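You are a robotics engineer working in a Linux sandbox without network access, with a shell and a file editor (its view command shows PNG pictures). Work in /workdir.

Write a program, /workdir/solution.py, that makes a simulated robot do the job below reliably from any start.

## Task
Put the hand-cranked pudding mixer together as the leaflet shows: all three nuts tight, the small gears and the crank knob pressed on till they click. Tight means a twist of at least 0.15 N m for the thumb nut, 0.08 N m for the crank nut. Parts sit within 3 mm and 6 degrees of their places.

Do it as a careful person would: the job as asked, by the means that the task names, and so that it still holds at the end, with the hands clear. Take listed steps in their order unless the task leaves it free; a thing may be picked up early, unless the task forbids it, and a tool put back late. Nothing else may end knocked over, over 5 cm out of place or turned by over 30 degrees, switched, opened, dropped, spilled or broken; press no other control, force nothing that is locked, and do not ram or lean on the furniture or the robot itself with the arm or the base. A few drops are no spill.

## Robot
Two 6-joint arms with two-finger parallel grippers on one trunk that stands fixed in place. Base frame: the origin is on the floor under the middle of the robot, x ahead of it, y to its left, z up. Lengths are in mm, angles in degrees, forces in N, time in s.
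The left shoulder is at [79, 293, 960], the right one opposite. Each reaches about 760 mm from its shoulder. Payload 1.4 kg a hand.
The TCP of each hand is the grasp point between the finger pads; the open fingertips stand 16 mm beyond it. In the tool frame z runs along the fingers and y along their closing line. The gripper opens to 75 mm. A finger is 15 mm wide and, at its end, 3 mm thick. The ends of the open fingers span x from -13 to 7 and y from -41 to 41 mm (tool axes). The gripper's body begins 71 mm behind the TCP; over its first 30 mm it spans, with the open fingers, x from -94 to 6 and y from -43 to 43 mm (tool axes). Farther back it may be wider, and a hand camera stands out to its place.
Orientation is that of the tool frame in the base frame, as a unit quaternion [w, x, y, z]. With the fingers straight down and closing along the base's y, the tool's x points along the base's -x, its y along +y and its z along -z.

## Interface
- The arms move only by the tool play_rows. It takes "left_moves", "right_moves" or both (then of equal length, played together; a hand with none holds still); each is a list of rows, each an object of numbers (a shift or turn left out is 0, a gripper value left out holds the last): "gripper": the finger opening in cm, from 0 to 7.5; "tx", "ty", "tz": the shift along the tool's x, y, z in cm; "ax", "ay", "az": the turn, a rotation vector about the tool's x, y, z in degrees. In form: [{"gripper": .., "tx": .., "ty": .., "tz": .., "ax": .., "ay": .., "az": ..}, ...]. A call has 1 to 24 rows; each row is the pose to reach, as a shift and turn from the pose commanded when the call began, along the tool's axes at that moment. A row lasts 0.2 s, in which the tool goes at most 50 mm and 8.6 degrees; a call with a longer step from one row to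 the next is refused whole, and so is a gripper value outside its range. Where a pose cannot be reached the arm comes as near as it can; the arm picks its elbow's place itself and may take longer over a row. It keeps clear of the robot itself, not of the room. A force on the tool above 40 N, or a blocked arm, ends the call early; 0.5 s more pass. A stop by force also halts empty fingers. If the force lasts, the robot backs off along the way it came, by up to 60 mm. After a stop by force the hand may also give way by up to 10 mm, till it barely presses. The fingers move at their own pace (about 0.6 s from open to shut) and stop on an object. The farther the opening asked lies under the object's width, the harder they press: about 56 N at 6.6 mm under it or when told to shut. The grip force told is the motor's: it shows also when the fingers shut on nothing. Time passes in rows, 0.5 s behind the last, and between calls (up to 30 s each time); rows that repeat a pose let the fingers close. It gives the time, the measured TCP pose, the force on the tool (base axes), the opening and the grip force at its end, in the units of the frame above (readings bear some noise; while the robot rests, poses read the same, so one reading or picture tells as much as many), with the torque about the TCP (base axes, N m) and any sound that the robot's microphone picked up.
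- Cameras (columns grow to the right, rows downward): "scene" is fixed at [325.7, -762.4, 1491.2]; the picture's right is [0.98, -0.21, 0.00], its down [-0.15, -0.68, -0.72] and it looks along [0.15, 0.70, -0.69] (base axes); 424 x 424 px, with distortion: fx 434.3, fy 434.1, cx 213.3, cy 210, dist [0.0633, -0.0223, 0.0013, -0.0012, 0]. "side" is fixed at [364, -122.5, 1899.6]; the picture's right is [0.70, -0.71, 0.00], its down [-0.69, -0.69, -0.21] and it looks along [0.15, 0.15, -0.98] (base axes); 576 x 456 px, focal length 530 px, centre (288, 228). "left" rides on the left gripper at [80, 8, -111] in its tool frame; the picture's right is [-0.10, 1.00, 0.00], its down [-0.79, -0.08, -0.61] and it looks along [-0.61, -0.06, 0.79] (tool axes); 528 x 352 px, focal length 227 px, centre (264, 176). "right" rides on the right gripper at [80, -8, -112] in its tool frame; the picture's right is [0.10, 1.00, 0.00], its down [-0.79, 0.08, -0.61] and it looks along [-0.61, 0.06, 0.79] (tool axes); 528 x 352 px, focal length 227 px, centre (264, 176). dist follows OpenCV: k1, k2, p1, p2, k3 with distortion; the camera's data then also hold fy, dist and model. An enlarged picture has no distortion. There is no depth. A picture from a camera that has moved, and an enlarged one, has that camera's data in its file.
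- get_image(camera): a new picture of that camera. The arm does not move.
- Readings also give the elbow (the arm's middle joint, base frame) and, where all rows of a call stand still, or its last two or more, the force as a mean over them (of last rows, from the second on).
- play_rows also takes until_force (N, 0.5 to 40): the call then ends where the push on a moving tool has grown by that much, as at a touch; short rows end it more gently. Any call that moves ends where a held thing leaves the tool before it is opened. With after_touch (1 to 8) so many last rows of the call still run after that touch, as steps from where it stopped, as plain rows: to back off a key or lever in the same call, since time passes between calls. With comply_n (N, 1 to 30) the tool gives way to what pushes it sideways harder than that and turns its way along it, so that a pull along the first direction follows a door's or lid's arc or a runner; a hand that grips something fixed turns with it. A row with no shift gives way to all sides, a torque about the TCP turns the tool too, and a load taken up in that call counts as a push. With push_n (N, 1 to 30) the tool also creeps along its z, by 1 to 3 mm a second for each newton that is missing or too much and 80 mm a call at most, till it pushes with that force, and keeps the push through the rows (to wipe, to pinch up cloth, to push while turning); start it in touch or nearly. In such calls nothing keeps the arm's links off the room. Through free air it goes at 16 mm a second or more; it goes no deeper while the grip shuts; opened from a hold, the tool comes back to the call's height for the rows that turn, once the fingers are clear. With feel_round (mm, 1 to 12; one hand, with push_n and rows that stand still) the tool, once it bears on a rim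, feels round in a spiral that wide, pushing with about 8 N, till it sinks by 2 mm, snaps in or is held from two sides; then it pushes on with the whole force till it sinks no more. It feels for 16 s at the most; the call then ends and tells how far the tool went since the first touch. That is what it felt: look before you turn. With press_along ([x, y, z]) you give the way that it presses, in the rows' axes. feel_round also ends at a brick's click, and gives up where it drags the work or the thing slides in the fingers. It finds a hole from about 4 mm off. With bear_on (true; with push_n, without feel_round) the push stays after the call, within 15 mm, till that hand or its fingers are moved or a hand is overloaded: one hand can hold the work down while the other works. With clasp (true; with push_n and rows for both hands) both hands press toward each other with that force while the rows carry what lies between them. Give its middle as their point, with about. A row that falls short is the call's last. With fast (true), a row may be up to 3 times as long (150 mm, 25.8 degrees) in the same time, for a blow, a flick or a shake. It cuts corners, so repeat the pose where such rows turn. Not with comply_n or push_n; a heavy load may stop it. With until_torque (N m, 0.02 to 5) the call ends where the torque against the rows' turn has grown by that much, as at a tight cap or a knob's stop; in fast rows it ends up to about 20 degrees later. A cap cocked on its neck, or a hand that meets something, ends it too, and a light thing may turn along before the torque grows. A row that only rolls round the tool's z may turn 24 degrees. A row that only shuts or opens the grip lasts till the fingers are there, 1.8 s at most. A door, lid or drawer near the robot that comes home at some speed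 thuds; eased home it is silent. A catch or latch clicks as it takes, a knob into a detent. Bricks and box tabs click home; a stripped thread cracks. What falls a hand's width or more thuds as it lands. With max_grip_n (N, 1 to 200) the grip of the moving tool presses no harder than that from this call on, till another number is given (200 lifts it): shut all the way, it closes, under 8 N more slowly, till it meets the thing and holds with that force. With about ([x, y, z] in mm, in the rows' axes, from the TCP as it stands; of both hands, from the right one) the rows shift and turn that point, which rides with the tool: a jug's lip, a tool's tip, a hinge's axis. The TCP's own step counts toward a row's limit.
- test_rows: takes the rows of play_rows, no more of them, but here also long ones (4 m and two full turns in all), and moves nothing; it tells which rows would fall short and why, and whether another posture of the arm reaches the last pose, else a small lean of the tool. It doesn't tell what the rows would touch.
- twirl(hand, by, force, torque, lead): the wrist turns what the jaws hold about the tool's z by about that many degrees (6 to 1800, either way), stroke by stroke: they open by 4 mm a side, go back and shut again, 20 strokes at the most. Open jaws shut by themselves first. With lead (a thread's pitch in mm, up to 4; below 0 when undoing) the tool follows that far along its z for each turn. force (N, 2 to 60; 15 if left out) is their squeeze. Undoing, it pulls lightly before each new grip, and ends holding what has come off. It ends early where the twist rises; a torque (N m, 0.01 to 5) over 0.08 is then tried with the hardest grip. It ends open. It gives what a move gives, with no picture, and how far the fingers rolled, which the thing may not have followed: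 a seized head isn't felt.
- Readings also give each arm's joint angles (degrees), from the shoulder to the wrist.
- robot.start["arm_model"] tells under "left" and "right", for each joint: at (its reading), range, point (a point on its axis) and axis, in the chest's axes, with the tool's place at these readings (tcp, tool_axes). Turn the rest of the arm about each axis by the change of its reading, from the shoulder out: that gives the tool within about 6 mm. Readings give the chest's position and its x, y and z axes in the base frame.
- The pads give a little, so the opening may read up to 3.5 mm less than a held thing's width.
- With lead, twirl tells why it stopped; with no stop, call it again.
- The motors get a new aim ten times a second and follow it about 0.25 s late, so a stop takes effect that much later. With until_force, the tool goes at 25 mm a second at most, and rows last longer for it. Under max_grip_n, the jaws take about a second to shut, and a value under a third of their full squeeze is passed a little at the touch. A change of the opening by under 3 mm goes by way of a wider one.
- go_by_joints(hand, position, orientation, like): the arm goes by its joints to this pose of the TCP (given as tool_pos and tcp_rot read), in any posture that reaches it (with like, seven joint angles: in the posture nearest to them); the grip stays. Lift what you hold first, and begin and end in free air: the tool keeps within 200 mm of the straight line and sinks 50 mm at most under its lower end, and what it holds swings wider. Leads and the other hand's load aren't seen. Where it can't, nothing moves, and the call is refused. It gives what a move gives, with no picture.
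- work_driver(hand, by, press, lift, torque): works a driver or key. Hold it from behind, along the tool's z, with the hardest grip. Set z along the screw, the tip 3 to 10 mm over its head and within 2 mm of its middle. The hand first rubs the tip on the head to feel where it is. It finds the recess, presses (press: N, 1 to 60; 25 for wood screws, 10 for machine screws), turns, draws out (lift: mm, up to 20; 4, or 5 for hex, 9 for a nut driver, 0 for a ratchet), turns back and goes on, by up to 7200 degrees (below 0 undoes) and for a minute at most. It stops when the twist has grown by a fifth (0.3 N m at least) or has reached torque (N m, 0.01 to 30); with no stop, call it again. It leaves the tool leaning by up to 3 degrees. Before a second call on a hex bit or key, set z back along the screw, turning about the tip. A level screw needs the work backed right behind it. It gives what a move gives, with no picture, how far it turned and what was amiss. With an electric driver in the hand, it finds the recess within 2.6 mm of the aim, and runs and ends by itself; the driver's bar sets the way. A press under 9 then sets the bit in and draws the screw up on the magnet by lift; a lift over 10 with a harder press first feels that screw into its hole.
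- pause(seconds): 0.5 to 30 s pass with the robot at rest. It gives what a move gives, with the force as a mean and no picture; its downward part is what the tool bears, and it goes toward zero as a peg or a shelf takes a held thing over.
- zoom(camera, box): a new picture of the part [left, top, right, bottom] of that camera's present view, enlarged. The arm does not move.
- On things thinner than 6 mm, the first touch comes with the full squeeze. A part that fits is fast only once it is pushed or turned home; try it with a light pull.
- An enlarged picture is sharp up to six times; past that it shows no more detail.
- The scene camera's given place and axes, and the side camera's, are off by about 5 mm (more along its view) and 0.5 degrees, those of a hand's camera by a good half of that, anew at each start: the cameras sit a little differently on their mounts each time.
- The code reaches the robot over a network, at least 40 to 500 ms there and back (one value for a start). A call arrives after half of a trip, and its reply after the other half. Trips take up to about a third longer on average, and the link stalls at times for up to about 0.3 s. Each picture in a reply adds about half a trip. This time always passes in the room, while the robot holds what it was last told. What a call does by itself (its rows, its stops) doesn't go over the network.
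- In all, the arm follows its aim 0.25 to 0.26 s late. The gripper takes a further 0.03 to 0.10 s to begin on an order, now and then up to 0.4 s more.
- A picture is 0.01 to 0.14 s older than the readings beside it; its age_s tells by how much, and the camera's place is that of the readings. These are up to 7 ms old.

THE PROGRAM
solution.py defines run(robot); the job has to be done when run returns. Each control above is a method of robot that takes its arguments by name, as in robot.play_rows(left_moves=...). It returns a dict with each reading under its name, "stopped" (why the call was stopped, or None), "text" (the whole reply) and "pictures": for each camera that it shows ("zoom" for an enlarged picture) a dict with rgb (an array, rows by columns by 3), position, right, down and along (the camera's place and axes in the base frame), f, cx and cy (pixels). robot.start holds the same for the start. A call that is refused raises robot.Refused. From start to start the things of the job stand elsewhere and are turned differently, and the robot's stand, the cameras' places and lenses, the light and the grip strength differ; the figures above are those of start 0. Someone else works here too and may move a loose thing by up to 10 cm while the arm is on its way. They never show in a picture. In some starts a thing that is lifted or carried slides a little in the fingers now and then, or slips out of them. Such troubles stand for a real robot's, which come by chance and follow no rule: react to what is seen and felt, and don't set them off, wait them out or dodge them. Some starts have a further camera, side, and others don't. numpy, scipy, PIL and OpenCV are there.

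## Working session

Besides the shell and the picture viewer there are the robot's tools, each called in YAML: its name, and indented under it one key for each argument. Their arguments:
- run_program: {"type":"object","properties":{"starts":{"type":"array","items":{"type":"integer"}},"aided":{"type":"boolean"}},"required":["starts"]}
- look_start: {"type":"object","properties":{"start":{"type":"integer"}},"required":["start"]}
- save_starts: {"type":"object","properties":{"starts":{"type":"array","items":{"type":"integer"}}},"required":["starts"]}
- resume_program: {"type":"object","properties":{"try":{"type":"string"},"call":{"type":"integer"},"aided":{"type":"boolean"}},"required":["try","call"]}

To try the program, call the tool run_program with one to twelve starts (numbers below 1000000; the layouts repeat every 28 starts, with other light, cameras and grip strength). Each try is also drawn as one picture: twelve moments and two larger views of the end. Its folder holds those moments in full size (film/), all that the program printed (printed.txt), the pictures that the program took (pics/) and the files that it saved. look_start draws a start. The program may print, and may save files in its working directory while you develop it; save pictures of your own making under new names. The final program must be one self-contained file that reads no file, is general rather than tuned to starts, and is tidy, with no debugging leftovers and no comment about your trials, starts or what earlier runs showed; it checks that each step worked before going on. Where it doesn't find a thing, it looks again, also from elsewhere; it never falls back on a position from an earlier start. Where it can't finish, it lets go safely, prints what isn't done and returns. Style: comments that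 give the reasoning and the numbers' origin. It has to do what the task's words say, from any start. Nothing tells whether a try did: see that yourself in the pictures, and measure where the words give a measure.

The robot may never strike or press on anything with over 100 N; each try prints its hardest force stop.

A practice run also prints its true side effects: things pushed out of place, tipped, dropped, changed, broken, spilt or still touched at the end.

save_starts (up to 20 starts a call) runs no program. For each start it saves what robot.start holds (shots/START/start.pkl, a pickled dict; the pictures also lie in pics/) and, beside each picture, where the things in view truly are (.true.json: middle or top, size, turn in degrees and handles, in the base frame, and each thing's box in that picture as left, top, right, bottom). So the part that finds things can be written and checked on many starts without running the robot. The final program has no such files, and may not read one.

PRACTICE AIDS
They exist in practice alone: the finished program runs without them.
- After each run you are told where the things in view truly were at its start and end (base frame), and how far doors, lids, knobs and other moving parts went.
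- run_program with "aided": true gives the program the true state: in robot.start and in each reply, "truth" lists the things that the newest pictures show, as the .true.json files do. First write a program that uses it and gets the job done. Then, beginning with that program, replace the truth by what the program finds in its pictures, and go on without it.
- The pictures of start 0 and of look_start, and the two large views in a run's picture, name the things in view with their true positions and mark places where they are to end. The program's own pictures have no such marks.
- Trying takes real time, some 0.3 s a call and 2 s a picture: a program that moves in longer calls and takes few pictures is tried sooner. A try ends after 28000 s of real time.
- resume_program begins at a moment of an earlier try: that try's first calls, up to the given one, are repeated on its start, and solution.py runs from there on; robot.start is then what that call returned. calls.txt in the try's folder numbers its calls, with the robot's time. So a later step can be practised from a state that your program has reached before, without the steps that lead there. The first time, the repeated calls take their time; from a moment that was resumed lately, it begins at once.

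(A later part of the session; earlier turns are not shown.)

```bash
cd /workdir; wc -l src/*.py; cat /tmp/sub.py; cat src/85_mixer.py
```

```text
    16 src/00_head.py
    98 src/10_math.py
   169 src/20_shape.py
    51 src/25_hand.py
   299 src/27_parts.py
   250 src/30_view.py
    81 src/40_kin.py
   258 src/50_arm.py
   133 src/60_room.py
   205 src/65_plan.py
   146 src/68_detect.py
   401 src/70_sight.py
   371 src/80_hands.py
   454 src/85_mixer.py
    17 src/90_run.py
  2949 total
def sub(p,*pairs):
    p='/workdir/'+p
    s=open(p).read()
    for a,b in pairs:
        assert s.count(a)==1,(p,a,s.count(a))
        s=s.replace(a,b)
    open(p,'w').write(s)
def cut(p,a,b,new):
    p='/workdir/'+p
    s=open(p).read(); assert s.count(a)==1,(p,a,s.count(a)); i=s.index(a); j=s.index(b,i+1) if b else len(s)
    open(p,'w').write(s[:i]+new+s[j:])
# ======================================================================================
# Putting the mixer together
# ======================================================================================

class Step:
    """One picture of the leaflet. The seats are poses on the bowl, or on the part `on`.

    Heights over the seat, from the parts' sizes: at `arrival` the part first comes alongside
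    something, at `entry` it meets its pin, and a nut comes to `rest` on its thread. It passes what is
    alongside `swerve` mm farther out. A part that goes on two pins has them `span` mm from its middle."""

    def __init__(self, kind, seats, entry, arrival=0, on=None, swerve=0, span=0, clicks=False,
                 rest=0, pitch=0, torque=0):
        self.kind, self.seats, self.entry, self.arrival = kind, seats, entry, max(entry, arrival)
        self.on, self.swerve, self.span, self.clicks = on, swerve, span, clicks
        self.rest, self.pitch, self.torque = rest, pitch, torque

    def has_started(self, offset):
        """Whether a part at this offset from its seat is on its pin, or on both."""
        height = offset[2] + self.span * abs(math.radians(offset[4]))
        return height < max(self.entry - 3, (self.entry + self.rest) / 2)


def pair(x, z):
    return [pose([x, 0, z]), pose([-x, 0, z])]


# The torques are a third over those asked for; at about 0.25 N m the bowl would turn on the table.
STEPS = (
    Step(BEATER, pair(SOCKET, 7), entry=20, arrival=83),
    Step(BRIDGE, [pose([0, 0, 90])], entry=22, span=STUD),
    Step(THUMB_NUT, pair(STUD, 98), entry=14, rest=7.5, pitch=1.25, torque=0.2),
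    Step(SMALL_GEAR, pair(SOCKET, 98), entry=13, clicks=True),
    Step(LARGE_GEAR, [pose([0, 0, 98])], entry=45.5),
    Step(COVER, [pose([0, 0, 98])], entry=12, arrival=46, span=PIN),
    Step(CRANK, [pose([0, 0, 24.5])], entry=9.5, arrival=21, on=LARGE_GEAR),
    Step(CRANK_NUT, [pose([0, 0, 133.4])], entry=10.1, rest=6.1, pitch=1.0, torque=0.11),
    Step(KNOB, [pose([THROW, 0, 7.8])], entry=15, on=CRANK, clicks=True),
    Step(LID, [upright([0, 0, 84.5], yaw) for yaw in (0, 180)], entry=5.5, arrival=37, swerve=3),
)


class Fitter(Handler):

    def seats_of(self, step):
        """The step's seats in the bowl's frame. The gears may have turned, so a part that bears one is looked at."""
        if not step.on:
            return step.seats
        bearer = next(thing for thing in self.mounted if thing.kind is step.on)
        arm = self.find_mixer()
        view = arm.close_up(apply(bearer.T, at_height(ring(2 * bearer.kind.extent), 20)), 3)
        found = self.search(view, bearer, 2, 180)
        debug("bearer", round(found.score, 2), gap(found.T, bearer.T))
        if found.score > 0.4:
            bearer.T = levelled(bearer.T, yaw_of(found.T))
        on_bowl = inv(self.bowl.T) @ bearer.T
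        # Of a hexagon's six ways, this is the one along the bridge.
        return [levelled(on_bowl, wrap(yaw_of(on_bowl), bearer.kind.period)) @ seat for seat in step.seats]

    def fetch(self, kind, seats, rise):
        """Take a part of that kind so that it can be brought down on one of the seats from `rise` mm
        above. Where that is much more awkward than it need be, the part is first moved to a handier
        spot; the crank and the lids bear that least. Returns the arm and the seat."""
        for hop in range(5):
            goals, options = spun([self.bowl.T @ seat for seat in seats], kind.spins), []
            things = [thing for thing in self.loose() if thing.kind is kind]
            any_grip = sorted((Move(grip.cost, arm, grip) for arm in self.arms for grip in grips_of(kind, False)),
                              key=lambda take: take.cost)
            ideal = bringing(any_grip, goals, rise, self.relief(things))
            if not ideal:
                self.workplace = None
                break
            for thing in things:
                takes = self.takes(thing)
                move = bringing(takes, goals, rise, self.relief([thing]))
                options += [(move.cost - (takes[0].cost - takes[0].grip.cost) / 1.5, move, thing)] if move else []
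            cost, move, thing = min(options, key=lambda option: option[0], default=(99, None, None))
            if cost < ideal.cost + (2.5 if kind in (CRANK, LID) else 5) + 3 * hop:
                debug("FETCH", kind.name, thing.T[:3, 3].round(), move.arm.name, move.grip.tilt, round(move.cost, 1), round(ideal.cost, 1))
                return move.arm, levelled(inv(self.bowl.T) @ self.take_for(thing, move))
            thing = thing or min(things, key=lambda thing: reach_of(self.arms, thing.T[:3, 3])[1])
            self.set_aside(thing, goals[0][:3, 3], None if kind.spins is ANY else functools.partial(turn_left, goals))
        raise Trouble(f"no hand can bring the {kind.name} to its place")

    def offset(self, T, seat):
        """The shift and turn of pose T from a seat, along the bowl's axes."""
        return gap(inv(self.bowl.T) @ T, seat)

    def lower(self, arm, seat, above, pace=2.0):
        """Go down to `above` mm over the seat, and see where the held part has got to. The arm gives
        way by about 1 mm to the newton, so aiming too low presses only lightly."""
        arm.move(shifted(self.bowl.T @ seat, above * UP) @ inv(arm.hold), pace)
        return self.sight_offset(arm, seat)

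    def sight_offset(self, arm, seat):
        self.sight_both(arm)
        debug("  at", self.offset(arm.T @ arm.hold, seat), "F", arm.force, "true", truth_near(self, arm.held.kind, seat))
        return self.offset(arm.T @ arm.hold, seat)

    def wiggle(self, arm):
        """Rock and twist the held part under the present push, by some 3 mm at its rim."""
        swing = min(math.degrees(3.4 / arm.held.kind.extent), 8)
        part, tool = arm.T @ arm.hold, arm.T
        moves = [np.r_[1.5 * heading(phase), min(swing, 2) * heading(phase + 90) + swing * heading(phase / 2)[1] * UP]
                 for phase in range(0, 721, 40)]
        arm.play([nudged(arm.aim, gap(nudged(part, move) @ inv(arm.hold), tool)) for move in moves] + [arm.aim],
                 until_force=20)

    def press_home(self, arm, seat, step):
        """Bring a part that has started on its pin all the way down. Returns whether it got there."""
        def is_home(offset):
            return offset[2] - step.rest < 1.8 and (norm(offset[3:5]) < 2.5 or step.kind.extent < 30)

        if step.clicks:
            for force in (4, 8, 14, 20):
                if not arm.clicked:
                    arm.play([arm.aim] * 5, push_n=force, press_along=(-UP @ arm.T[:3, :3]).round(3).tolist())
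                    debug("  push", force, arm.force)
            return self.sight_offset(arm, seat)[2] < (3.0 if arm.clicked else 0.8)
        offset = self.offset(arm.T @ arm.hold, seat)
        seat = shifted(seat, offset[:3] * [1, 1, 0])        # the pin now guides it
        for _ in range(10):
            # In stages, so that it presses with no more than about 12 N where it catches on the way.
            before, offset = offset[2], self.lower(arm, seat, max(offset[2] - 10, step.rest - 4), 3)
            if not is_home(offset) and offset[2] > before - 6:
                self.wiggle(arm)
                offset = self.sight_offset(arm, seat)
                if not is_home(offset) and offset[2] > before - 2:
                    return False
            if is_home(offset):
                return True
        return False

    def hook_on(self, arm, seat, step, attempt):
        """Start the crank on its hexagon, which has no lead-in and 0.3 mm of play.

        Tipped by 10 degrees and set 3.5 mm toward its low side, the hole takes in a side of the
        hexagon even from 2 mm off. Drawn back under a light touch, its walls lead the rest in.
        Friction and the arm's give hold the crank back, so the hand aims far past the middle, and shakes."""
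        def tipped(way, slide, aside=0.0, tip=10.0):
            return seat @ pose(slide * heading(way) + aside * heading(way + 90), rot(tip * heading(way + 90)))

        def tool(way, slide, aside, tip, above):
            return shifted(self.bowl.T @ tipped(way, slide, aside, tip), (step.entry + above) * UP) @ inv(arm.hold)

        def shake(start, end):
            """From one (slide, aside, tip, height) to another, swaying sideways and up and down."""
            arm.play([arm.aim_for(tool(way, *(start + (end - start) * min(k / 8, 1) + min(k / 8, 1) * np.array(
                [0, 4 * heading(45 * k)[1], 0, 1.5 * heading(60 * k)[1]])))) for k in range(1, 25)])
            return self.sight_offset(arm, seat)

        # A hand that presses gives way outward, so the draw goes that way too. The low side can't be
        # that of the crank's own arm, which would touch the cover.
        ways = [way for way in range(60, 360, 60) if all(arm.joints_for(tool(way, slide, 0, 10, above)) is not None
                                                         for slide, above in ((4, 12), (-12, -5)))]
        ways.sort(key=lambda way: -heading(way) @ apply(inv(self.bowl.T @ seat), arm.linkage.base))
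        way = (ways + [180, 120])[attempt % 2]
        draw = -(self.bowl.T @ seat)[:3, :3] @ heading(way)
        self.align(arm, tipped(way, 3.5), step.entry + 5, 1 if attempt else 2, draw)
        arm.play([arm.aim_for(tool(way, 3.5, 0, 10, above)) for above in (3, 1, -1, -2.5, -2.5)])
        now, goal = np.array([3.5, 0, 10, -2.5]), np.array([-8, 0, 10, -3.5])
        for _ in range(4):
            offset, now = shake(now, goal), goal
            slide, aside, _ = rot([0, 0, -yaw_of(seat) - way]) @ offset[:3]
            debug("HOOK", way, arm.grip.tilt, now, round(slide, 1), round(aside, 1), round(offset[2], 1))
            if step.has_started(offset) or slide < -2 or abs(aside) > 2.5:
                break
            # Short of the middle it needs a harder draw; at the middle, less tip and more weight.
            goal = now + ([-3.5, -1.5 * aside, 0, 0] if slide > 0.8 else [0, -1.5 * aside, -3, -1.5])
        level = [now[0], now[1], 0, -7]
        ease = np.r_[np.linspace(now, level, 8), np.linspace(level, [0, 0, 0, -7], 8)]
        arm.play([arm.aim_for(tool(way, *numbers)) for numbers in ease])
        return self.sight_offset(arm, seat)

    def insert(self, arm, seat, step, away):
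        """Put the held part on its pin; where it lands on top, lift it and aim again.

        A pin takes a part from about 1 mm off, and sight may err as much. `odds` tells, for each
        offset as seen, how likely it is to be the true place; each miss lowers it there."""
        shifts = np.stack(np.meshgrid(np.arange(-4, 4.1, 0.25), np.arange(-4, 4.1, 0.25), [0.0]), -1)[:, :, 0]
        odds = (1 + (shifts ** 2).sum(2) / 2.5) ** -2
        arm.clicked = False
        for attempt in range(9):
            # The part lands within 0.75 mm (three cells) of its aim.
            shift = shifts.reshape(-1, 3)[cv2.GaussianBlur(odds, (0, 0), 3).argmax()]
            if step.kind is CRANK:
                offset = landed = self.hook_on(arm, seat, step, attempt)
            else:
                self.align(arm, shifted(seat, shift), step.entry + 5, 1 if attempt else 2, away)
                offset = landed = self.lower(arm, shifted(seat, shift), step.entry - 6.5) + np.r_[shift, 0, 0, 0]
                if not step.has_started(offset):
                    self.wiggle(arm)
                    offset = self.sight_offset(arm, seat)
                    debug("WIGGLE", step.has_started(offset))
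            if step.has_started(offset) and self.press_home(arm, seat, step):
                debug("ON", step.kind.name, attempt)
                return
            debug("STUCK", attempt, shift[:2], landed[:2])
            for missed in (shift, landed):      # under the push it may have slid from the one to the other
                odds *= 1 - 0.6 * np.exp(-((shifts[..., :2] - missed[:2]) ** 2).sum(2) / 1.3)
            clear = step.entry + 5 - self.offset(arm.T @ arm.hold, seat)[2]
            free = shifted(arm.aim, step.swerve * away)
            arm.play([free] * 2 + between(free, shifted(free, (clear + arm.read[2, 3] - arm.aim[2, 3]) * UP), 4))
        raise Trouble(f"the {step.kind.name} does not go on")

    def sight_seated(self, arm, thing, seat):
        """Look for a part that has been let go on its seat. Returns whether it is to be seen there."""
        view = arm.close_up(apply(thing.T, thing.shape.corners), 6)
        blockers = self.blockers(view, thing.T[:3, 3], [thing])
        starts = thing.T, self.bowl.T @ levelled(seat, yaw_of(inv(self.bowl.T) @ thing.T))
        fits = [fit([view], thing.shape, T, [1, 1, 3, 2, 2, 4], blockers, reach) for T in starts for reach in (1.5, 3)]
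        best = max(fits, key=lambda found: found.score)
        debug("SEATED", thing.kind.name, round(best.score, 2), self.offset(best.T, seat), "true", truth_near(self, thing.kind, seat))
        if best.score > 0.4:
            thing.T = best.T
        return best.score > 0.4

    def check_seated(self, arm, thing, seat):
        """Sight errs by up to 1.5 mm and a degree; a part that has caught stands 5 mm or more too high."""
        if not (self.sight_mixer([arm.picture()]) and self.sight_seated(arm, thing, seat)
                or self.sight_seated(self.find_mixer(), thing, seat)):
            self.lose(thing)
            raise Trouble(f"the {thing.kind.name} is not to be seen in its place")
        heights = apply(inv(self.bowl.T @ seat) @ thing.T, thing.kind.rim)[:, 2]
        if not arm.clicked and (heights.mean() > 2.8 or heights.max() > 4.5):
            raise Trouble(f"the {thing.kind.name} does not sit right")

    def mount(self, step):
        """Fetch a part of the step and put it on a free seat."""
        taken = [apply(inv(self.bowl.T) @ thing.T, thing.kind.middle)
                 for thing in self.mounted if thing.kind is step.kind]
        seats = [seat for seat in self.seats_of(step)
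                 if all(norm(apply(seat, step.kind.middle) - middle) > 30 for middle in taken)]
        arm, seat = self.fetch(step.kind, seats, step.arrival + 16)
        self.failed.append((arm, arm.grip.tilt))        # until the part is on
        thing, passing = arm.held, seat @ pose([0, step.swerve, 0])
        away = (self.bowl.T @ seat)[:3, 1] * (step.swerve > 0)
        if step.kind is BRIDGE:     # once over its place it hides the ears, so these are first seen from aside
            passing = min((seat @ pose([0, y, 0]) for y in (-45, 45)),
                          key=lambda T: norm((self.bowl.T @ T)[:3, 3] - arm.linkage.base))
        self.go(arm, shifted(self.bowl.T @ passing, (step.arrival + 12) * UP) @ inv(arm.hold))
        if step.kind is BRIDGE:
            self.align(arm, passing, step.entry + 8, 1)
        if step.arrival > step.entry:
            self.align(arm, passing, step.arrival + 6, 1, away)
            arm.move(shifted(self.bowl.T @ passing, (step.entry + 10) * UP) @ inv(arm.hold), 6)
        self.insert(arm, seat, step, away)
        if step.swerve:     # drawn against the bowl's rim, a lid finds its middle
            arm.move(shifted(self.bowl.T @ passing, -UP) @ inv(arm.hold), 1.5)
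        self.let_go(arm)
        seat = shifted(seat, step.rest * UP)
        self.check_seated(arm, thing, seat)
        thing.T = self.bowl.T @ levelled(seat, yaw_of(inv(self.bowl.T) @ thing.T) if step.kind.extent < 60 else None)
        self.mounted.append(thing)
        self.failed = []

    # ---- nuts ----

    def winding(self, seat, kind):
        """The arm, its grip and the longest run of the hand's headings in which it can hold a nut on its stud."""
        relief, best = self.relief(), None
        for tilt in (0, 10, 20, 30):
            grip = Grip(kind, 1, 0, tilt, 10)
            for arm in self.arms:
                out = self.bowl.T[:3] @ seat[:, 3] - arm.linkage.base
                yaws, middle = [], math.degrees(math.atan2(out[1], out[0]))
                for yaw in middle + np.arange(-120, 121, 10):
                    tool = levelled(self.bowl.T @ seat, yaw) @ inv(grip.hold)
                    fits = strain(arm, tool, grip.gape, relief) is not None and all(
                        arm.joints_for(shifted(tool, up * UP), 6) is not None for up in (0, 30))
                    yaws = yaws + [yaw] if fits else []
                    if len(yaws) > 3 and (not best or len(yaws) - tilt / 4 > best[0]):
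                        best = len(yaws) - tilt / 4, arm, grip, yaws[-1], yaws[0]
        if not best:
            raise Trouble(f"no hand can turn the {kind.name}")
        return best[1:]

    def wind(self, nut, step):
        """Screw a nut that rests on its thread down and tight, stroke by stroke, looking after each."""
        seat = min(step.seats, key=lambda seat: norm(self.offset(nut.T, seat)[:3]))
        arm, grip, first, last = self.winding(seat, nut.kind)
        debug("WIND", arm.name, grip.tilt, round(first - last))

        def tool(yaw, above):
            return shifted(levelled(self.bowl.T @ seat, yaw), above * UP) @ inv(grip.hold)

        def sweep(a, b, above, pace, **options):
            aims = [arm.aim]
            for yaw in np.linspace(a, b, math.ceil(abs(b - a) / pace) + 2)[1:]:
                aims += between(aims[-1], arm.aim_for(tool(yaw, above)), 20)
            stopped = arm.play(aims[1:], **options)
            return stopped, (a + b) / 2 + wrap(yaw_of(arm.T @ grip.hold) - (a + b) / 2)

        def look():
            if not self.sight_mixer([arm.picture()]):
                raise Trouble("the bowl is not where it was")
            if not self.look_at(arm, nut, 2):
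                self.lose(nut)
                raise Trouble(f"the {nut.kind.name} is no longer on its stud")
            seen = self.offset(nut.T, seat)[2]
            nut.T = shifted(levelled(self.bowl.T @ seat, yaw_of(nut.T)), max(seen, 0) * UP)
            return seen

        def stroke(height, angle, pace, squeeze, torque):
            """Returns whether the twist has risen by that torque, and the nut's height."""
            arm.play([arm.aim], 0, max_grip_n=squeeze)
            stopped, yaw = sweep(first, first - angle, height - 3, pace, until_torque=torque)
            debug("  stroke", round(first - yaw), bool(stopped), arm.opening, arm.reply[arm.name + "_moment"], (stopped or "")[25:60])
            height = max(height - step.pitch * (first - yaw) / 360, 0)
            arm.play([arm.aim], grip.gape)
            sweep(yaw, first, height, 7)
            arm.settle()
            nut.T = shifted(levelled(self.bowl.T @ seat, yaw_of(nut.T)), height * UP)
            height = look()
            debug("  height", round(height, 1), truth_near(self, nut.kind, seat))
            return "torque" in (stopped or ""), height

        self.go(arm, tool(first, step.rest + 20), grip.gape)
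        arm.approach(tool(first, step.rest + 20))
        height = look()
        arm.move(tool(first, height), pace=6)
        # Twice the strokes that the thread needs. The soft grip slips before the bowl would turn.
        stops = 0
        for _ in range(math.ceil(720 * step.rest / step.pitch / (first - last)) + 6):
            before = self.bowl.T
            stopped, height = stroke(height, *((20, 2, 30, step.torque) if stops else (first - last, 7, 14, 0.08)))
            stopped |= bool(stops) and abs(gap(self.bowl.T, before)[5]) > 3
            # It is down if it stops less than 3.5 mm up, which is twice what sight may err by.
            stops = stops + 1 if stopped and height < 3.5 else 0
            if stops == 3:
                nut.tight = True
                break
        arm.play(arm.line(arm.aim_for(tool(first, 25)), 8), max_grip_n=200)
        if not nut.tight:
            raise Trouble(f"the {nut.kind.name} does not get tight")

    # ---- the crank's turn ----

    def square_crank(self):
        """Turn the crank back along the bridge, if the work on it or beside it has turned it."""
        for _ in range(8):
            seat = self.seats_of(next(step for step in STEPS if step.kind is KNOB))[0]
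            askew = wrap(yaw_of(seat), 180)
            debug("ASKEW", round(askew, 1))
            if abs(askew) < 2.5:
                return
            self.turn_crank(seat, -np.clip(askew, -18, 18))
        raise Trouble("the crank does not stay along the bridge")

    def turn_crank(self, seat, angle):
        """Fingers that shut gently along the knob's circle bring it to the middle between them."""
        knob = next(thing for thing in self.mounted if thing.kind is KNOB)
        knob.T, goal = self.bowl.T @ seat, upright([0, 0, 0], angle) @ seat
        takes = [take for take in takings(self.arms, KNOB, self.bowl.T @ goal, self.relief([knob]))
                 if abs(take.grip.hold[1, 1]) > 0.8]
        if not takes:
            raise Trouble("no hand can turn the crank")
        take = min(takes, key=lambda take: take.cost - 10 * abs(take.grip.hold[1, 1]))
        arm = take.arm

        def tool(above):
            return shifted(self.bowl.T @ goal, above * UP) @ inv(take.grip.hold)

        self.go(arm, tool(25), 70)
        arm.approach(tool(25))
        self.sight_mixer([arm.picture()])
        arm.approach(tool(22))
        arm.move(tool(3), pace=8)
        arm.play([arm.aim] * 2, 0, max_grip_n=10)
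        arm.play([arm.aim] * 2, take.grip.gape, max_grip_n=200)
        knob.T = self.bowl.T @ goal
        self.withdraw(arm, 25)

    # ---- the whole job ----

    def stand_all_up(self):
        for _ in range(6):
            fallen = [thing for thing in self.loose() if thing.kind.lean]
            if not fallen:
                return
            self.stand_up(fallen[0])
        raise Trouble("a part does not stay upright")

    def do(self, step):
        """Whatever is left of a step."""
        while True:
            if self.workplace is None:
                self.bring_bowl()
            self.stand_all_up()
            done = [thing for thing in self.mounted if thing.kind is step.kind]
            slack = [thing for thing in done if step.pitch and not thing.tight]
            if slack:
                self.wind(slack[0], step)
            elif len(done) < len(step.seats):
                self.mount(step)
            else:
                return self.square_crank() if step.kind in (KNOB, LID) else None
            debug_dump(self, step.kind.name.replace(" ", "") + str(len(done)) + "t" * bool(slack))

    def still_holds(self, arm):
        """After a stop, let the fingers come to rest: the part may have slipped out of them."""
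        arm.rest()
        arm.adrift = True
        arm.settle()
        if arm.held and arm.opening < 4:
            arm.held.T = arm.T @ arm.hold
            self.lose(arm.held)
            arm.held = None
        return arm.held

    def free_hand(self):
        """Leave the busy hand empty and clear of things."""
        arm = self.busy
        if not self.still_holds(arm):
            arm.play([arm.aim] * 2, min(arm.opening + 12, 75), max_grip_n=200)
            return self.withdraw(arm, 30)
        try:
            self.lift(arm)
            self.sight_held(arm, arm.close_up(apply(arm.T @ arm.hold, arm.held.shape.corners), 20))
            self.put_away(arm)
        except Trouble:
            thing = self.still_holds(arm)
            if thing:       # rather than drag it about, set it on whatever is under it
                drop = self.relief([thing]).room(apply(arm.T, body_of(arm)), 0)
                arm.move(shifted(arm.T, -max(drop, 0) * UP), 5, until_force=12)
                self.let_go(arm)
                self.lose(thing)
            raise

    def persist(self, step):
        """Do a step; after any trouble, take stock and go on from there."""
        searches = 0
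        for attempt in range(12):
            try:
                if attempt:
                    self.free_hand()
                    self.find_mixer()
                    if self.workplace is not None and not self.at_workplace():
                        self.workplace = None
                # What is not needed yet may still turn up once other things have been moved.
                if self.must_search or step.kind in self.missing():
                    self.find_missing()
                    debug_survey(self)
                if step.kind not in self.missing():
                    return self.do(step)
                searches += 1
            except MISHAPS as trouble:
                print(f"Trying again: {trouble}.")
                debug_trouble(self, trouble)
            if searches == 2:
                raise Trouble(f"a {step.kind.name} is not to be found")
        raise Trouble("it went wrong too often")
```

```bash
cd /workdir; cat src/80_hands.py
```

```text
# ======================================================================================
# Taking, carrying and putting down
# ======================================================================================

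class Handler(Lookout):

    def __init__(self, robot):
        super().__init__(robot)
        self.reserved = []      # outlines on the table within which nothing may be put down
        self.workplace = None   # where the bowl is to stand
        self.hemmed_in = []     # parts that no hand can take until the bowl has made way
        self.staying = []       # parts for which there is no other place
        self.tried = []         # (kind, pose of the tool) of all takings so far
        self.failed = []        # (arm, tilt) of the grips in which the part that is due did not go on

    # ---- one part ----

    def pick(self, thing, arm, grip):
        """Take a standing part. The hand keeps its planned heading where the part is round."""
        yaw = yaw_of(thing.T)

        def tool():
            spin = yaw - yaw_of(thing.T) if thing.kind.spins is ANY else 0
            return settled(thing.T) @ upright([0, 0, 0], spin) @ inv(grip.hold)

        def hover():
            T = hover_over(arm, tool(), grip.rise)
            if T is None:
                raise Trouble(f"the {thing.kind.name} is just out of reach in this grip")
            return T

        self.tried.append((thing.kind, tool()))
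        self.go(arm, hover(), grip.gape)
        arm.approach(hover())
        if not self.look_at(arm, thing, 10):
            self.lose(thing)
            raise Trouble(f"the {thing.kind.name} is not where it was")
        arm.approach(hover())
        arm.move(tool(), pace=8)
        debug("down", gap(arm.T, tool()))
        self.look_at(arm, thing, 3)
        for _ in range(2):
            miss = gap(arm.T, tool())
            if norm(miss[:2]) > 1.8 or abs(miss[2]) > 1.5:
                arm.play([nudged(arm.aim, -0.7 * miss)])
                debug("down", gap(arm.T, tool()))
        arm.play([arm.aim] * 2, 0)
        debug("shut", gap(arm.T, tool()), arm.opening, arm.reply[arm.name + "_grip_force"])
        if not grip.holds(arm.opening) or gap(arm.T, tool())[2] > 6:
            self.lose(thing)
            raise Trouble(f"the fingers did not get hold of the {thing.kind.name}")
        hold = inv(arm.T) @ thing.T
        # The fingers have drawn the handle to the middle between them.
        arm.held, arm.hold = thing, shifted(hold, [0, -apply(hold, thing.kind.handles[grip.handle][0])[1], 0])
        arm.grip = grip
        self.lift(arm)
        self.check_hold(arm)
        self.sight_held(arm, arm.close_up(apply(arm.T @ arm.hold, thing.shape.corners), 12))

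    def lift(self, arm):
        """Draw the held part straight up, off the table or off the pin that it is on."""
        T = arm.T @ arm.hold
        points = apply(T, arm.held.kind.points)
        # On the bowl, a lid's edge may be under the cover, and would lift the whole mixer.
        aside = 3 * T[:3, 1] * (arm.held.kind is LID and T[2, 3] > TABLE + 70)
        if aside.any():
            arm.play([shifted(arm.aim, aside)] * 2)
        foot = points[points[:, 2] < points[:, 2].min() + 4]
        self.withdraw(arm, max(15, 6 - self.relief([arm.held]).room(foot, 0)), aside)

    def check_hold(self, arm):
        if not arm.grip.holds(arm.opening):
            raise Trouble(f"the {arm.held.kind.name} has slipped in the fingers")

    def let_go(self, arm):
        thing, grip = arm.held, arm.grip
        thing.T, arm.held = arm.T @ arm.hold, None
        arm.play([arm.aim] * 2, grip.gape)
        arm.settle()
        self.withdraw(arm, grip.rise)

    def withdraw(self, arm, rise, aside=0.0):
        """Straight up, or as far as the arm's reach allows."""
        for height in np.arange(rise, 0, -4):
            hover = hover_over(arm, shifted(arm.T, aside), height)
            if hover is not None:
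                arm.move(hover, pace=8)
                return

    def set_down(self, arm, T):
        tool = T @ inv(arm.hold)
        self.go(arm, shifted(tool, 12 * UP))
        arm.approach(shifted(tool, 8 * UP), 2)
        arm.move(shifted(tool, -2 * UP), pace=2.5)
        debug("put", gap(arm.T, tool), arm.force)
        self.let_go(arm)

    def put_down(self, arm, T):
        thing = arm.held
        self.set_down(arm, T)
        thing.T = upright([*thing.T[:2, 3], T[2, 3]], yaw_of(thing.T))
        if not self.look_at(arm, thing, 10):
            self.lose(thing)
            raise Trouble(f"the {thing.kind.name} did not stay where it was put down")

    def put_away(self, arm):
        """Put the held part on a free spot that the hand reaches as it now holds it."""
        thing, relief = arm.held, self.relief([arm.held])
        grip = copy.copy(arm.grip)
        grip.hold = arm.hold
        for rank, (_, spot) in enumerate(self.spots(thing, thing.T[:3, 3], relief)):
            move = bringing([Move(0, arm, grip)], self.free_poses(thing, spot, relief), 25, relief)
            if move and move.cost < 4 + rank / 10:
                return self.put_down(arm, move.goal)
        raise Trouble(f"there is no place to put the {thing.kind.name}")

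    def takes(self, thing, makeshift=False):
        """The ways to take a part, best first. A way that has been tried counts as worse."""
        takes = takings(self.arms, thing.kind, thing.T, self.relief([thing]), makeshift)
        for take in takes:
            take.cost += 1.5 * self.failed.count((take.arm, take.grip.tilt))
        for kind, tool in self.tried:
            if kind is thing.kind and norm((tool - thing.T)[:3, 3]) < 150:
                for take in takes:
                    apart = gap(thing.T @ inv(take.grip.hold), tool)
                    take.cost += 2.0 * (norm(apart[:3]) < 20 and norm(apart[3:]) < 25)
        return sorted(takes, key=lambda take: take.cost)

    def ways_to_take(self, thing):
        """The best ways to take a part; whatever is in the way of all of them is set aside first."""
        for _ in range(3):
            takes = self.takes(thing)
            if not takes or takes[0].cost > 6.5:
                takes = sorted(takes + self.takes(thing, makeshift=True), key=lambda take: take.cost)
            if takes:
                return takes
            others = sorted((other for other in self.loose() if other is not thing),
                            key=lambda other: norm(other.T[:3, 3] - thing.T[:3, 3]))[:5]
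            for blocker in others + [None]:
                relief = self.relief([thing] + ([blocker] if blocker else others))
                takes = takings(self.arms, thing.kind, thing.T, relief, True)
                if takes:
                    break
            else:
                break
            hand = apply(thing.T @ inv(takes[0].grip.hold), hand_points(75, 1))
            self.reserved.append(cv2.convexHull(hand[:, :2].astype(np.float32)))
            try:
                self.set_aside(blocker or others[0])
            finally:
                self.reserved.pop()
        if takings(self.arms, thing.kind, thing.T, self.relief([self.bowl, *self.mounted, *self.loose()]), True):
            self.hemmed_in, self.workplace = [thing], None
        raise Trouble(f"no hand can take the {thing.kind.name}")

    def spots(self, thing, wanted, relief):
        """Free places for a part, best first: handy for the arm that works at `wanted`."""
        arm, found = reach_of(self.arms, wanted)[0], []
        middle = thing.kind.middle
        for x in range(280, 640, 20):
            for y in range(-800, 801, 20):
                spot = np.array([x, y, 0.0])
                floor = float(relief.under(spot))
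                if floor < TABLE + 5 and self.on_table(spot) > 25 and norm(apply(thing.T, middle)[:2] - spot[:2]) > 30:
                    far = norm((spot - arm.linkage.base)[:2])
                    cost = max(far - 420, 300 - far, 0) / 30 + norm((spot - wanted)[:2]) / 400
                    cost += 0.8 * sum(relief.under(spot, beside) > floor + 9 for beside in (44, 60))
                    found.append((cost, spot + floor * UP))
        return sorted(found, key=lambda pair: pair[0])

    def is_free(self, thing, T, relief):
        """Whether a part at pose T would lie flat and clear of all else."""
        rim = apply(T, thing.kind.rim)
        if np.ptp(relief.under(apply(T, thing.kind.points), 14)) > 0.5 or min(map(self.on_table, rim[::4])) < 5:
            return False
        return not any(cv2.pointPolygonTest(outline, (float(x), float(y)), True) > -12
                       for outline in self.reserved for x, y, _ in rim[::2])

    def free_poses(self, thing, spot, relief):
        poses = (upright(spot, yaw_of(thing.T) + spin) @ pose(-thing.kind.middle) for spin in ANY)
        return [T for T in poses if self.is_free(thing, T, relief)]

    def set_aside(self, thing, wanted=None, onward=None):
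        """Put a part on a free spot that is handy for going to `wanted`. If the way it is turned
        matters, `onward` tells how awkward a pose is for what comes next."""
        takes, relief = self.ways_to_take(thing), self.relief([thing])
        best, tried = None, 0
        for cost, spot in self.spots(thing, self.workplace[:3, 3] if wanted is None else wanted, relief):
            if best and (best.cost < cost + takes[0].cost + 0.5 or tried > 12):
                break
            poses = self.free_poses(thing, spot, relief)
            tried += bool(poses)
            for more, goals in [(onward(T), [T]) for T in poses] if onward else [(0, poses)]:
                if goals and (not best or takes[0].cost + cost + more < best.cost):
                    move = bringing(takes[:60], goals, 25, relief)
                    if move and (not best or move.cost + cost + more < best.cost):
                        best = Move(move.cost + cost + more, move.arm, move.grip, move.goal)
        if not best:
            self.staying.append(thing)
            raise Trouble(f"there is no place to put the {thing.kind.name}")
        debug("ASIDE", thing.kind.name, thing.T[:3, 3].round(), best.arm.name, best.grip.tilt, best.grip.handle, round(best.cost, 1), best.goal[:3, 3].round(), round(yaw_of(best.goal)))
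        self.put_down(best.arm, self.take_for(thing, best))

    def stand_up(self, thing):
        """Tip a fallen part over toward upright and put it on a free spot; where no hand can do that
        from where it lies, only move it."""
        kind, relief, best = thing.kind, self.relief([thing]), None

        def ease_of_tipping(T):
            return min([take.cost + tippings(take.grip)[0][0] for take in takings(self.arms, kind, T, relief)
                        if tippings(take.grip)], default=30)

        # Of the takes that differ only in their heading, the best will do.
        takes = {(take.arm, take.grip.tilt, kind.lean < 180 and take.grip.hold[1, 1] > 0): take
                 for take in self.ways_to_take(thing)[::-1]}
        options = sorted(((take.cost + cost, take, T) for take in takes.values() for cost, T in tippings(take.grip)),
                         key=lambda option: option[0])
        # It might roll a little, so it keeps away from the table's edge.
        spots = [(cost / 2, spot) for cost, spot in self.spots(thing, thing.T[:3, 3], relief)
                 if self.on_table(spot) > 50 and relief.under(spot, 32) < spot[2] + 0.5]
        for far, spot in spots[::len(spots) // 60 + 1]:
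            for cost, take, tipped in options:
                if not best or far + cost < best.cost - 1:
                    goals = (upright(spot, yaw) @ tipped for yaw in ANY)
                    goals = [T for T in goals if take.arm.joints_for(T @ inv(take.grip.hold)) is not None
                             and self.is_free(thing, T, relief)]
                    move = bringing([Move(far + cost, take.arm, take.grip)], goals, 25, relief)
                    if move and (not best or move.cost < best.cost):
                        best = move
        if not best or best.cost > 16 and not thing.moved:
            thing.moved = True
            return self.set_aside(thing, thing.T[:3, 3], ease_of_tipping)
        debug("STAND", kind.name, kind.lean, thing.T[:3, 3].round(), best.arm.name, best.grip.tilt, round(lean_of(best.goal @ kind.stance)), round(best.cost, 1), best.goal[:3, 3].round())
        self.pick(thing, best.arm, best.grip)
        # A part on its head is round, and the hand keeps its planned heading however the part is turned.
        self.set_down(best.arm, best.goal @ upright([0, 0, 0], yaw_of(inv(best.grip.hold) @ best.arm.hold)))
        self.lose(thing)
        self.must_search = not self.examine(kind.part, apply(thing.T, kind.middle) * [1, 1, 0] + TABLE * UP)
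        if self.must_search:
            raise Trouble(f"the {kind.name} did not stay where it was put down")

    def take_for(self, thing, move):
        """Take the part, and return its goal: a round one's is turned so that the hand's heading is as planned."""
        self.pick(thing, move.arm, move.grip)
        goal = move.goal
        if thing.kind.spins is ANY:
            goal = levelled(goal, yaw_of(goal @ inv(move.grip.hold) @ move.arm.hold))
        return goal

    def align(self, arm, seat, above, looks=2, away=np.zeros(3)):
        """Bring the held part to `above` mm over its seat (a pose in the bowl's frame), by sight."""
        def tool():
            return shifted(self.bowl.T @ seat, above * UP) @ inv(arm.hold)

        for _ in range(looks):
            arm.approach(tool(), 2, away)
            self.sight_both(arm)
            debug("align", gap(arm.T @ arm.hold, shifted(self.bowl.T @ seat, above * UP)), arm.lag)
        arm.approach(tool(), 1, away)

    def sight_both(self, arm):
        """See the held part and the mixer from the same place, so that the arm's errors cancel."""
        wide = arm.picture()
        close = arm.close_up(apply(arm.T @ arm.hold, arm.held.shape.corners), 12)
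        wide.T = close.T
        self.check_hold(arm)
        if not self.sight_held(arm, close):
            raise Trouble(f"the {arm.held.kind.name} can't be made out in the fingers")
        wide.cover = close.cover = arm.cover()
        if not self.sight_mixer([wide, close]):
            raise Trouble("the bowl is not where it was")

    # ---- the bowl ----

    def choose_workplace(self):
        """Where the bowl should stand, so that an upright hand can turn all three nuts: it does so
        between 330 and 430 mm from its arm's foot, and reaches 460 mm at the most."""
        start, options = levelled(self.bowl.T), []
        others = [thing for thing in self.things if thing not in [self.bowl] + self.mounted]
        for dx in range(-260, 91, 10):
            for dy in range(-120, 121, 15):
                for turn in range(-90, 91, 15):
                    T = nudged(start, np.array([dx, dy, 0, 0, 0, turn]))
                    far = [reach_of(self.arms, apply(T, [x, 0, 0]))[1] for x in (-STUD, 0, STUD)]
                    lids = max(reach_of(self.arms, apply(T, [0, y, 0]))[1] for y in (-60, 60))
                    other = max(norm((T[:3, 3] - arm.linkage.base)[:2]) for arm in self.arms)
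                    cost = sum(max(r - 430, 330 - r, 0) for r in far) / 14
                    cost += max(other - 500, 0) / 40 + max(lids - 480, 0) / 30
                    makes_way = all(norm((thing.T - T)[:2, 3]) > norm((thing.T - start)[:2, 3]) + 40
                                    for thing in self.hemmed_in)
                    cost += 10 * (not makes_way) + math.hypot(dx, dy) / 200 + abs(turn) / 50
                    # Its foot has a radius of 76 mm, and it creeps by some 25 mm while the nuts are turned.
                    if T[0, 3] > self.table[0, 0] + 105 and T[0, 3] < self.middle[0] + 10:
                        options.append((cost, T))
        best = None
        for cost, T in sorted(options, key=lambda pair: pair[0]):
            if best and best[0] <= cost:
                break
            swept = swept_by(slide_poses(start, T), others)
            if all(thing.kind.handles and thing not in self.hemmed_in + self.staying for thing in swept):
                cost += sum({BRIDGE: 5.0, LID: 3.0, BEATER: 2.0}.get(thing.kind, 0.8) for thing in swept)
                if (not best or cost < best[0]) and self.rim_grip(T, swept):
                    best = cost, T, swept
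        if not best:
            raise Trouble("there is no place within reach for the bowl")
        debug("WORKPLACE", round(best[0], 1), start[:3, 3].round(), best[1][:3, 3].round(), round(yaw_of(best[1])), [t.kind.name for t in best[2]])
        return best[1]

    def rim_grip(self, T, but=()):
        """The best (arm, pose of the tool on the bowl) for sliding the bowl to T."""
        relief, on_bowl = self.relief([self.bowl, *self.mounted, *but]), Relief(self.mounted)
        poses, found = slide_poses(levelled(self.bowl.T), T), []
        for arm in self.arms:
            for grip in rim_grips():
                if (arm.joints_for(shifted(poses[0] @ grip, 45 * UP)) is not None
                        and strain(arm, poses[0] @ grip, 30, on_bowl) is not None):
                    costs = [strain(arm, P @ grip, 30, relief) for P in poses[:-1:4] + poses[-1:]]
                    if None not in costs:
                        # Pulled by the point that leads, the bowl follows without twisting the grip.
                        leads = unit(poses[0][:3, :3] @ (grip[:3, 3] * [1, 1, 0])) @ unit(T[:3, 3] - poses[0][:3, 3])
                        found.append((max(costs) - leads, arm, grip))
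        return min(found, key=lambda option: option[0])[1:] if found else None

    def at_workplace(self):
        miss = gap(self.bowl.T, self.workplace)
        return norm(miss[:2]) < 25 and abs(miss[5]) < 12

    def bring_bowl(self):
        self.workplace = self.choose_workplace()
        if self.at_workplace() and not self.hemmed_in:
            return
        poses = slide_poses(levelled(self.bowl.T), self.workplace)
        track = np.concatenate([ring(112, at=T[:2, 3]) for T in poses] + [footprint(poses[-1])])
        self.reserved.append(cv2.convexHull(track.astype(np.float32)))
        try:
            for thing in sorted(swept_by(poses, self.loose()), key=lambda thing: thing.T[0, 3]):
                self.set_aside(thing)
        finally:
            self.reserved.pop()
        found = self.rim_grip(self.workplace)
        if not found:
            raise Trouble("no hand can take the bowl's rim")
        arm, grip = found

        def tool(back=0):
            return levelled(self.bowl.T) @ grip @ pose([0, 0, -back])

        self.go(arm, tool(35), 30)
        arm.approach(tool(35))
        if not self.sight_mixer([arm.picture()]):
            raise Trouble("the bowl is not where it was")
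        arm.approach(tool(30))
        arm.move(tool(), pace=8)
        arm.play([arm.aim] * 2, 0)
        debug("rim", arm.opening, gap(arm.T, tool()))
        held = inv(arm.T) @ self.bowl.T
        self.workplace[2, 3] = self.bowl.T[2, 3]
        path = slide_poses(levelled(self.bowl.T), self.workplace)
        aims = [arm.aim]
        for T in path:
            aims += between(aims[-1], arm.aim_for(shifted(T @ grip, 1.0 * UP)), 8)
        arm.play(aims[1:] + aims[-1:])
        debug("slid", arm.opening, arm.force, gap(arm.T @ held, self.workplace))
        self.shift_mixer(levelled(arm.T @ held))
        arm.play([arm.aim] * 2, 30)
        arm.move(arm.T @ pose([0, 0, -35]), pace=8)
        self.hemmed_in = []
        self.find_mixer()
        debug("BOWL", gap(self.bowl.T, self.workplace))
```

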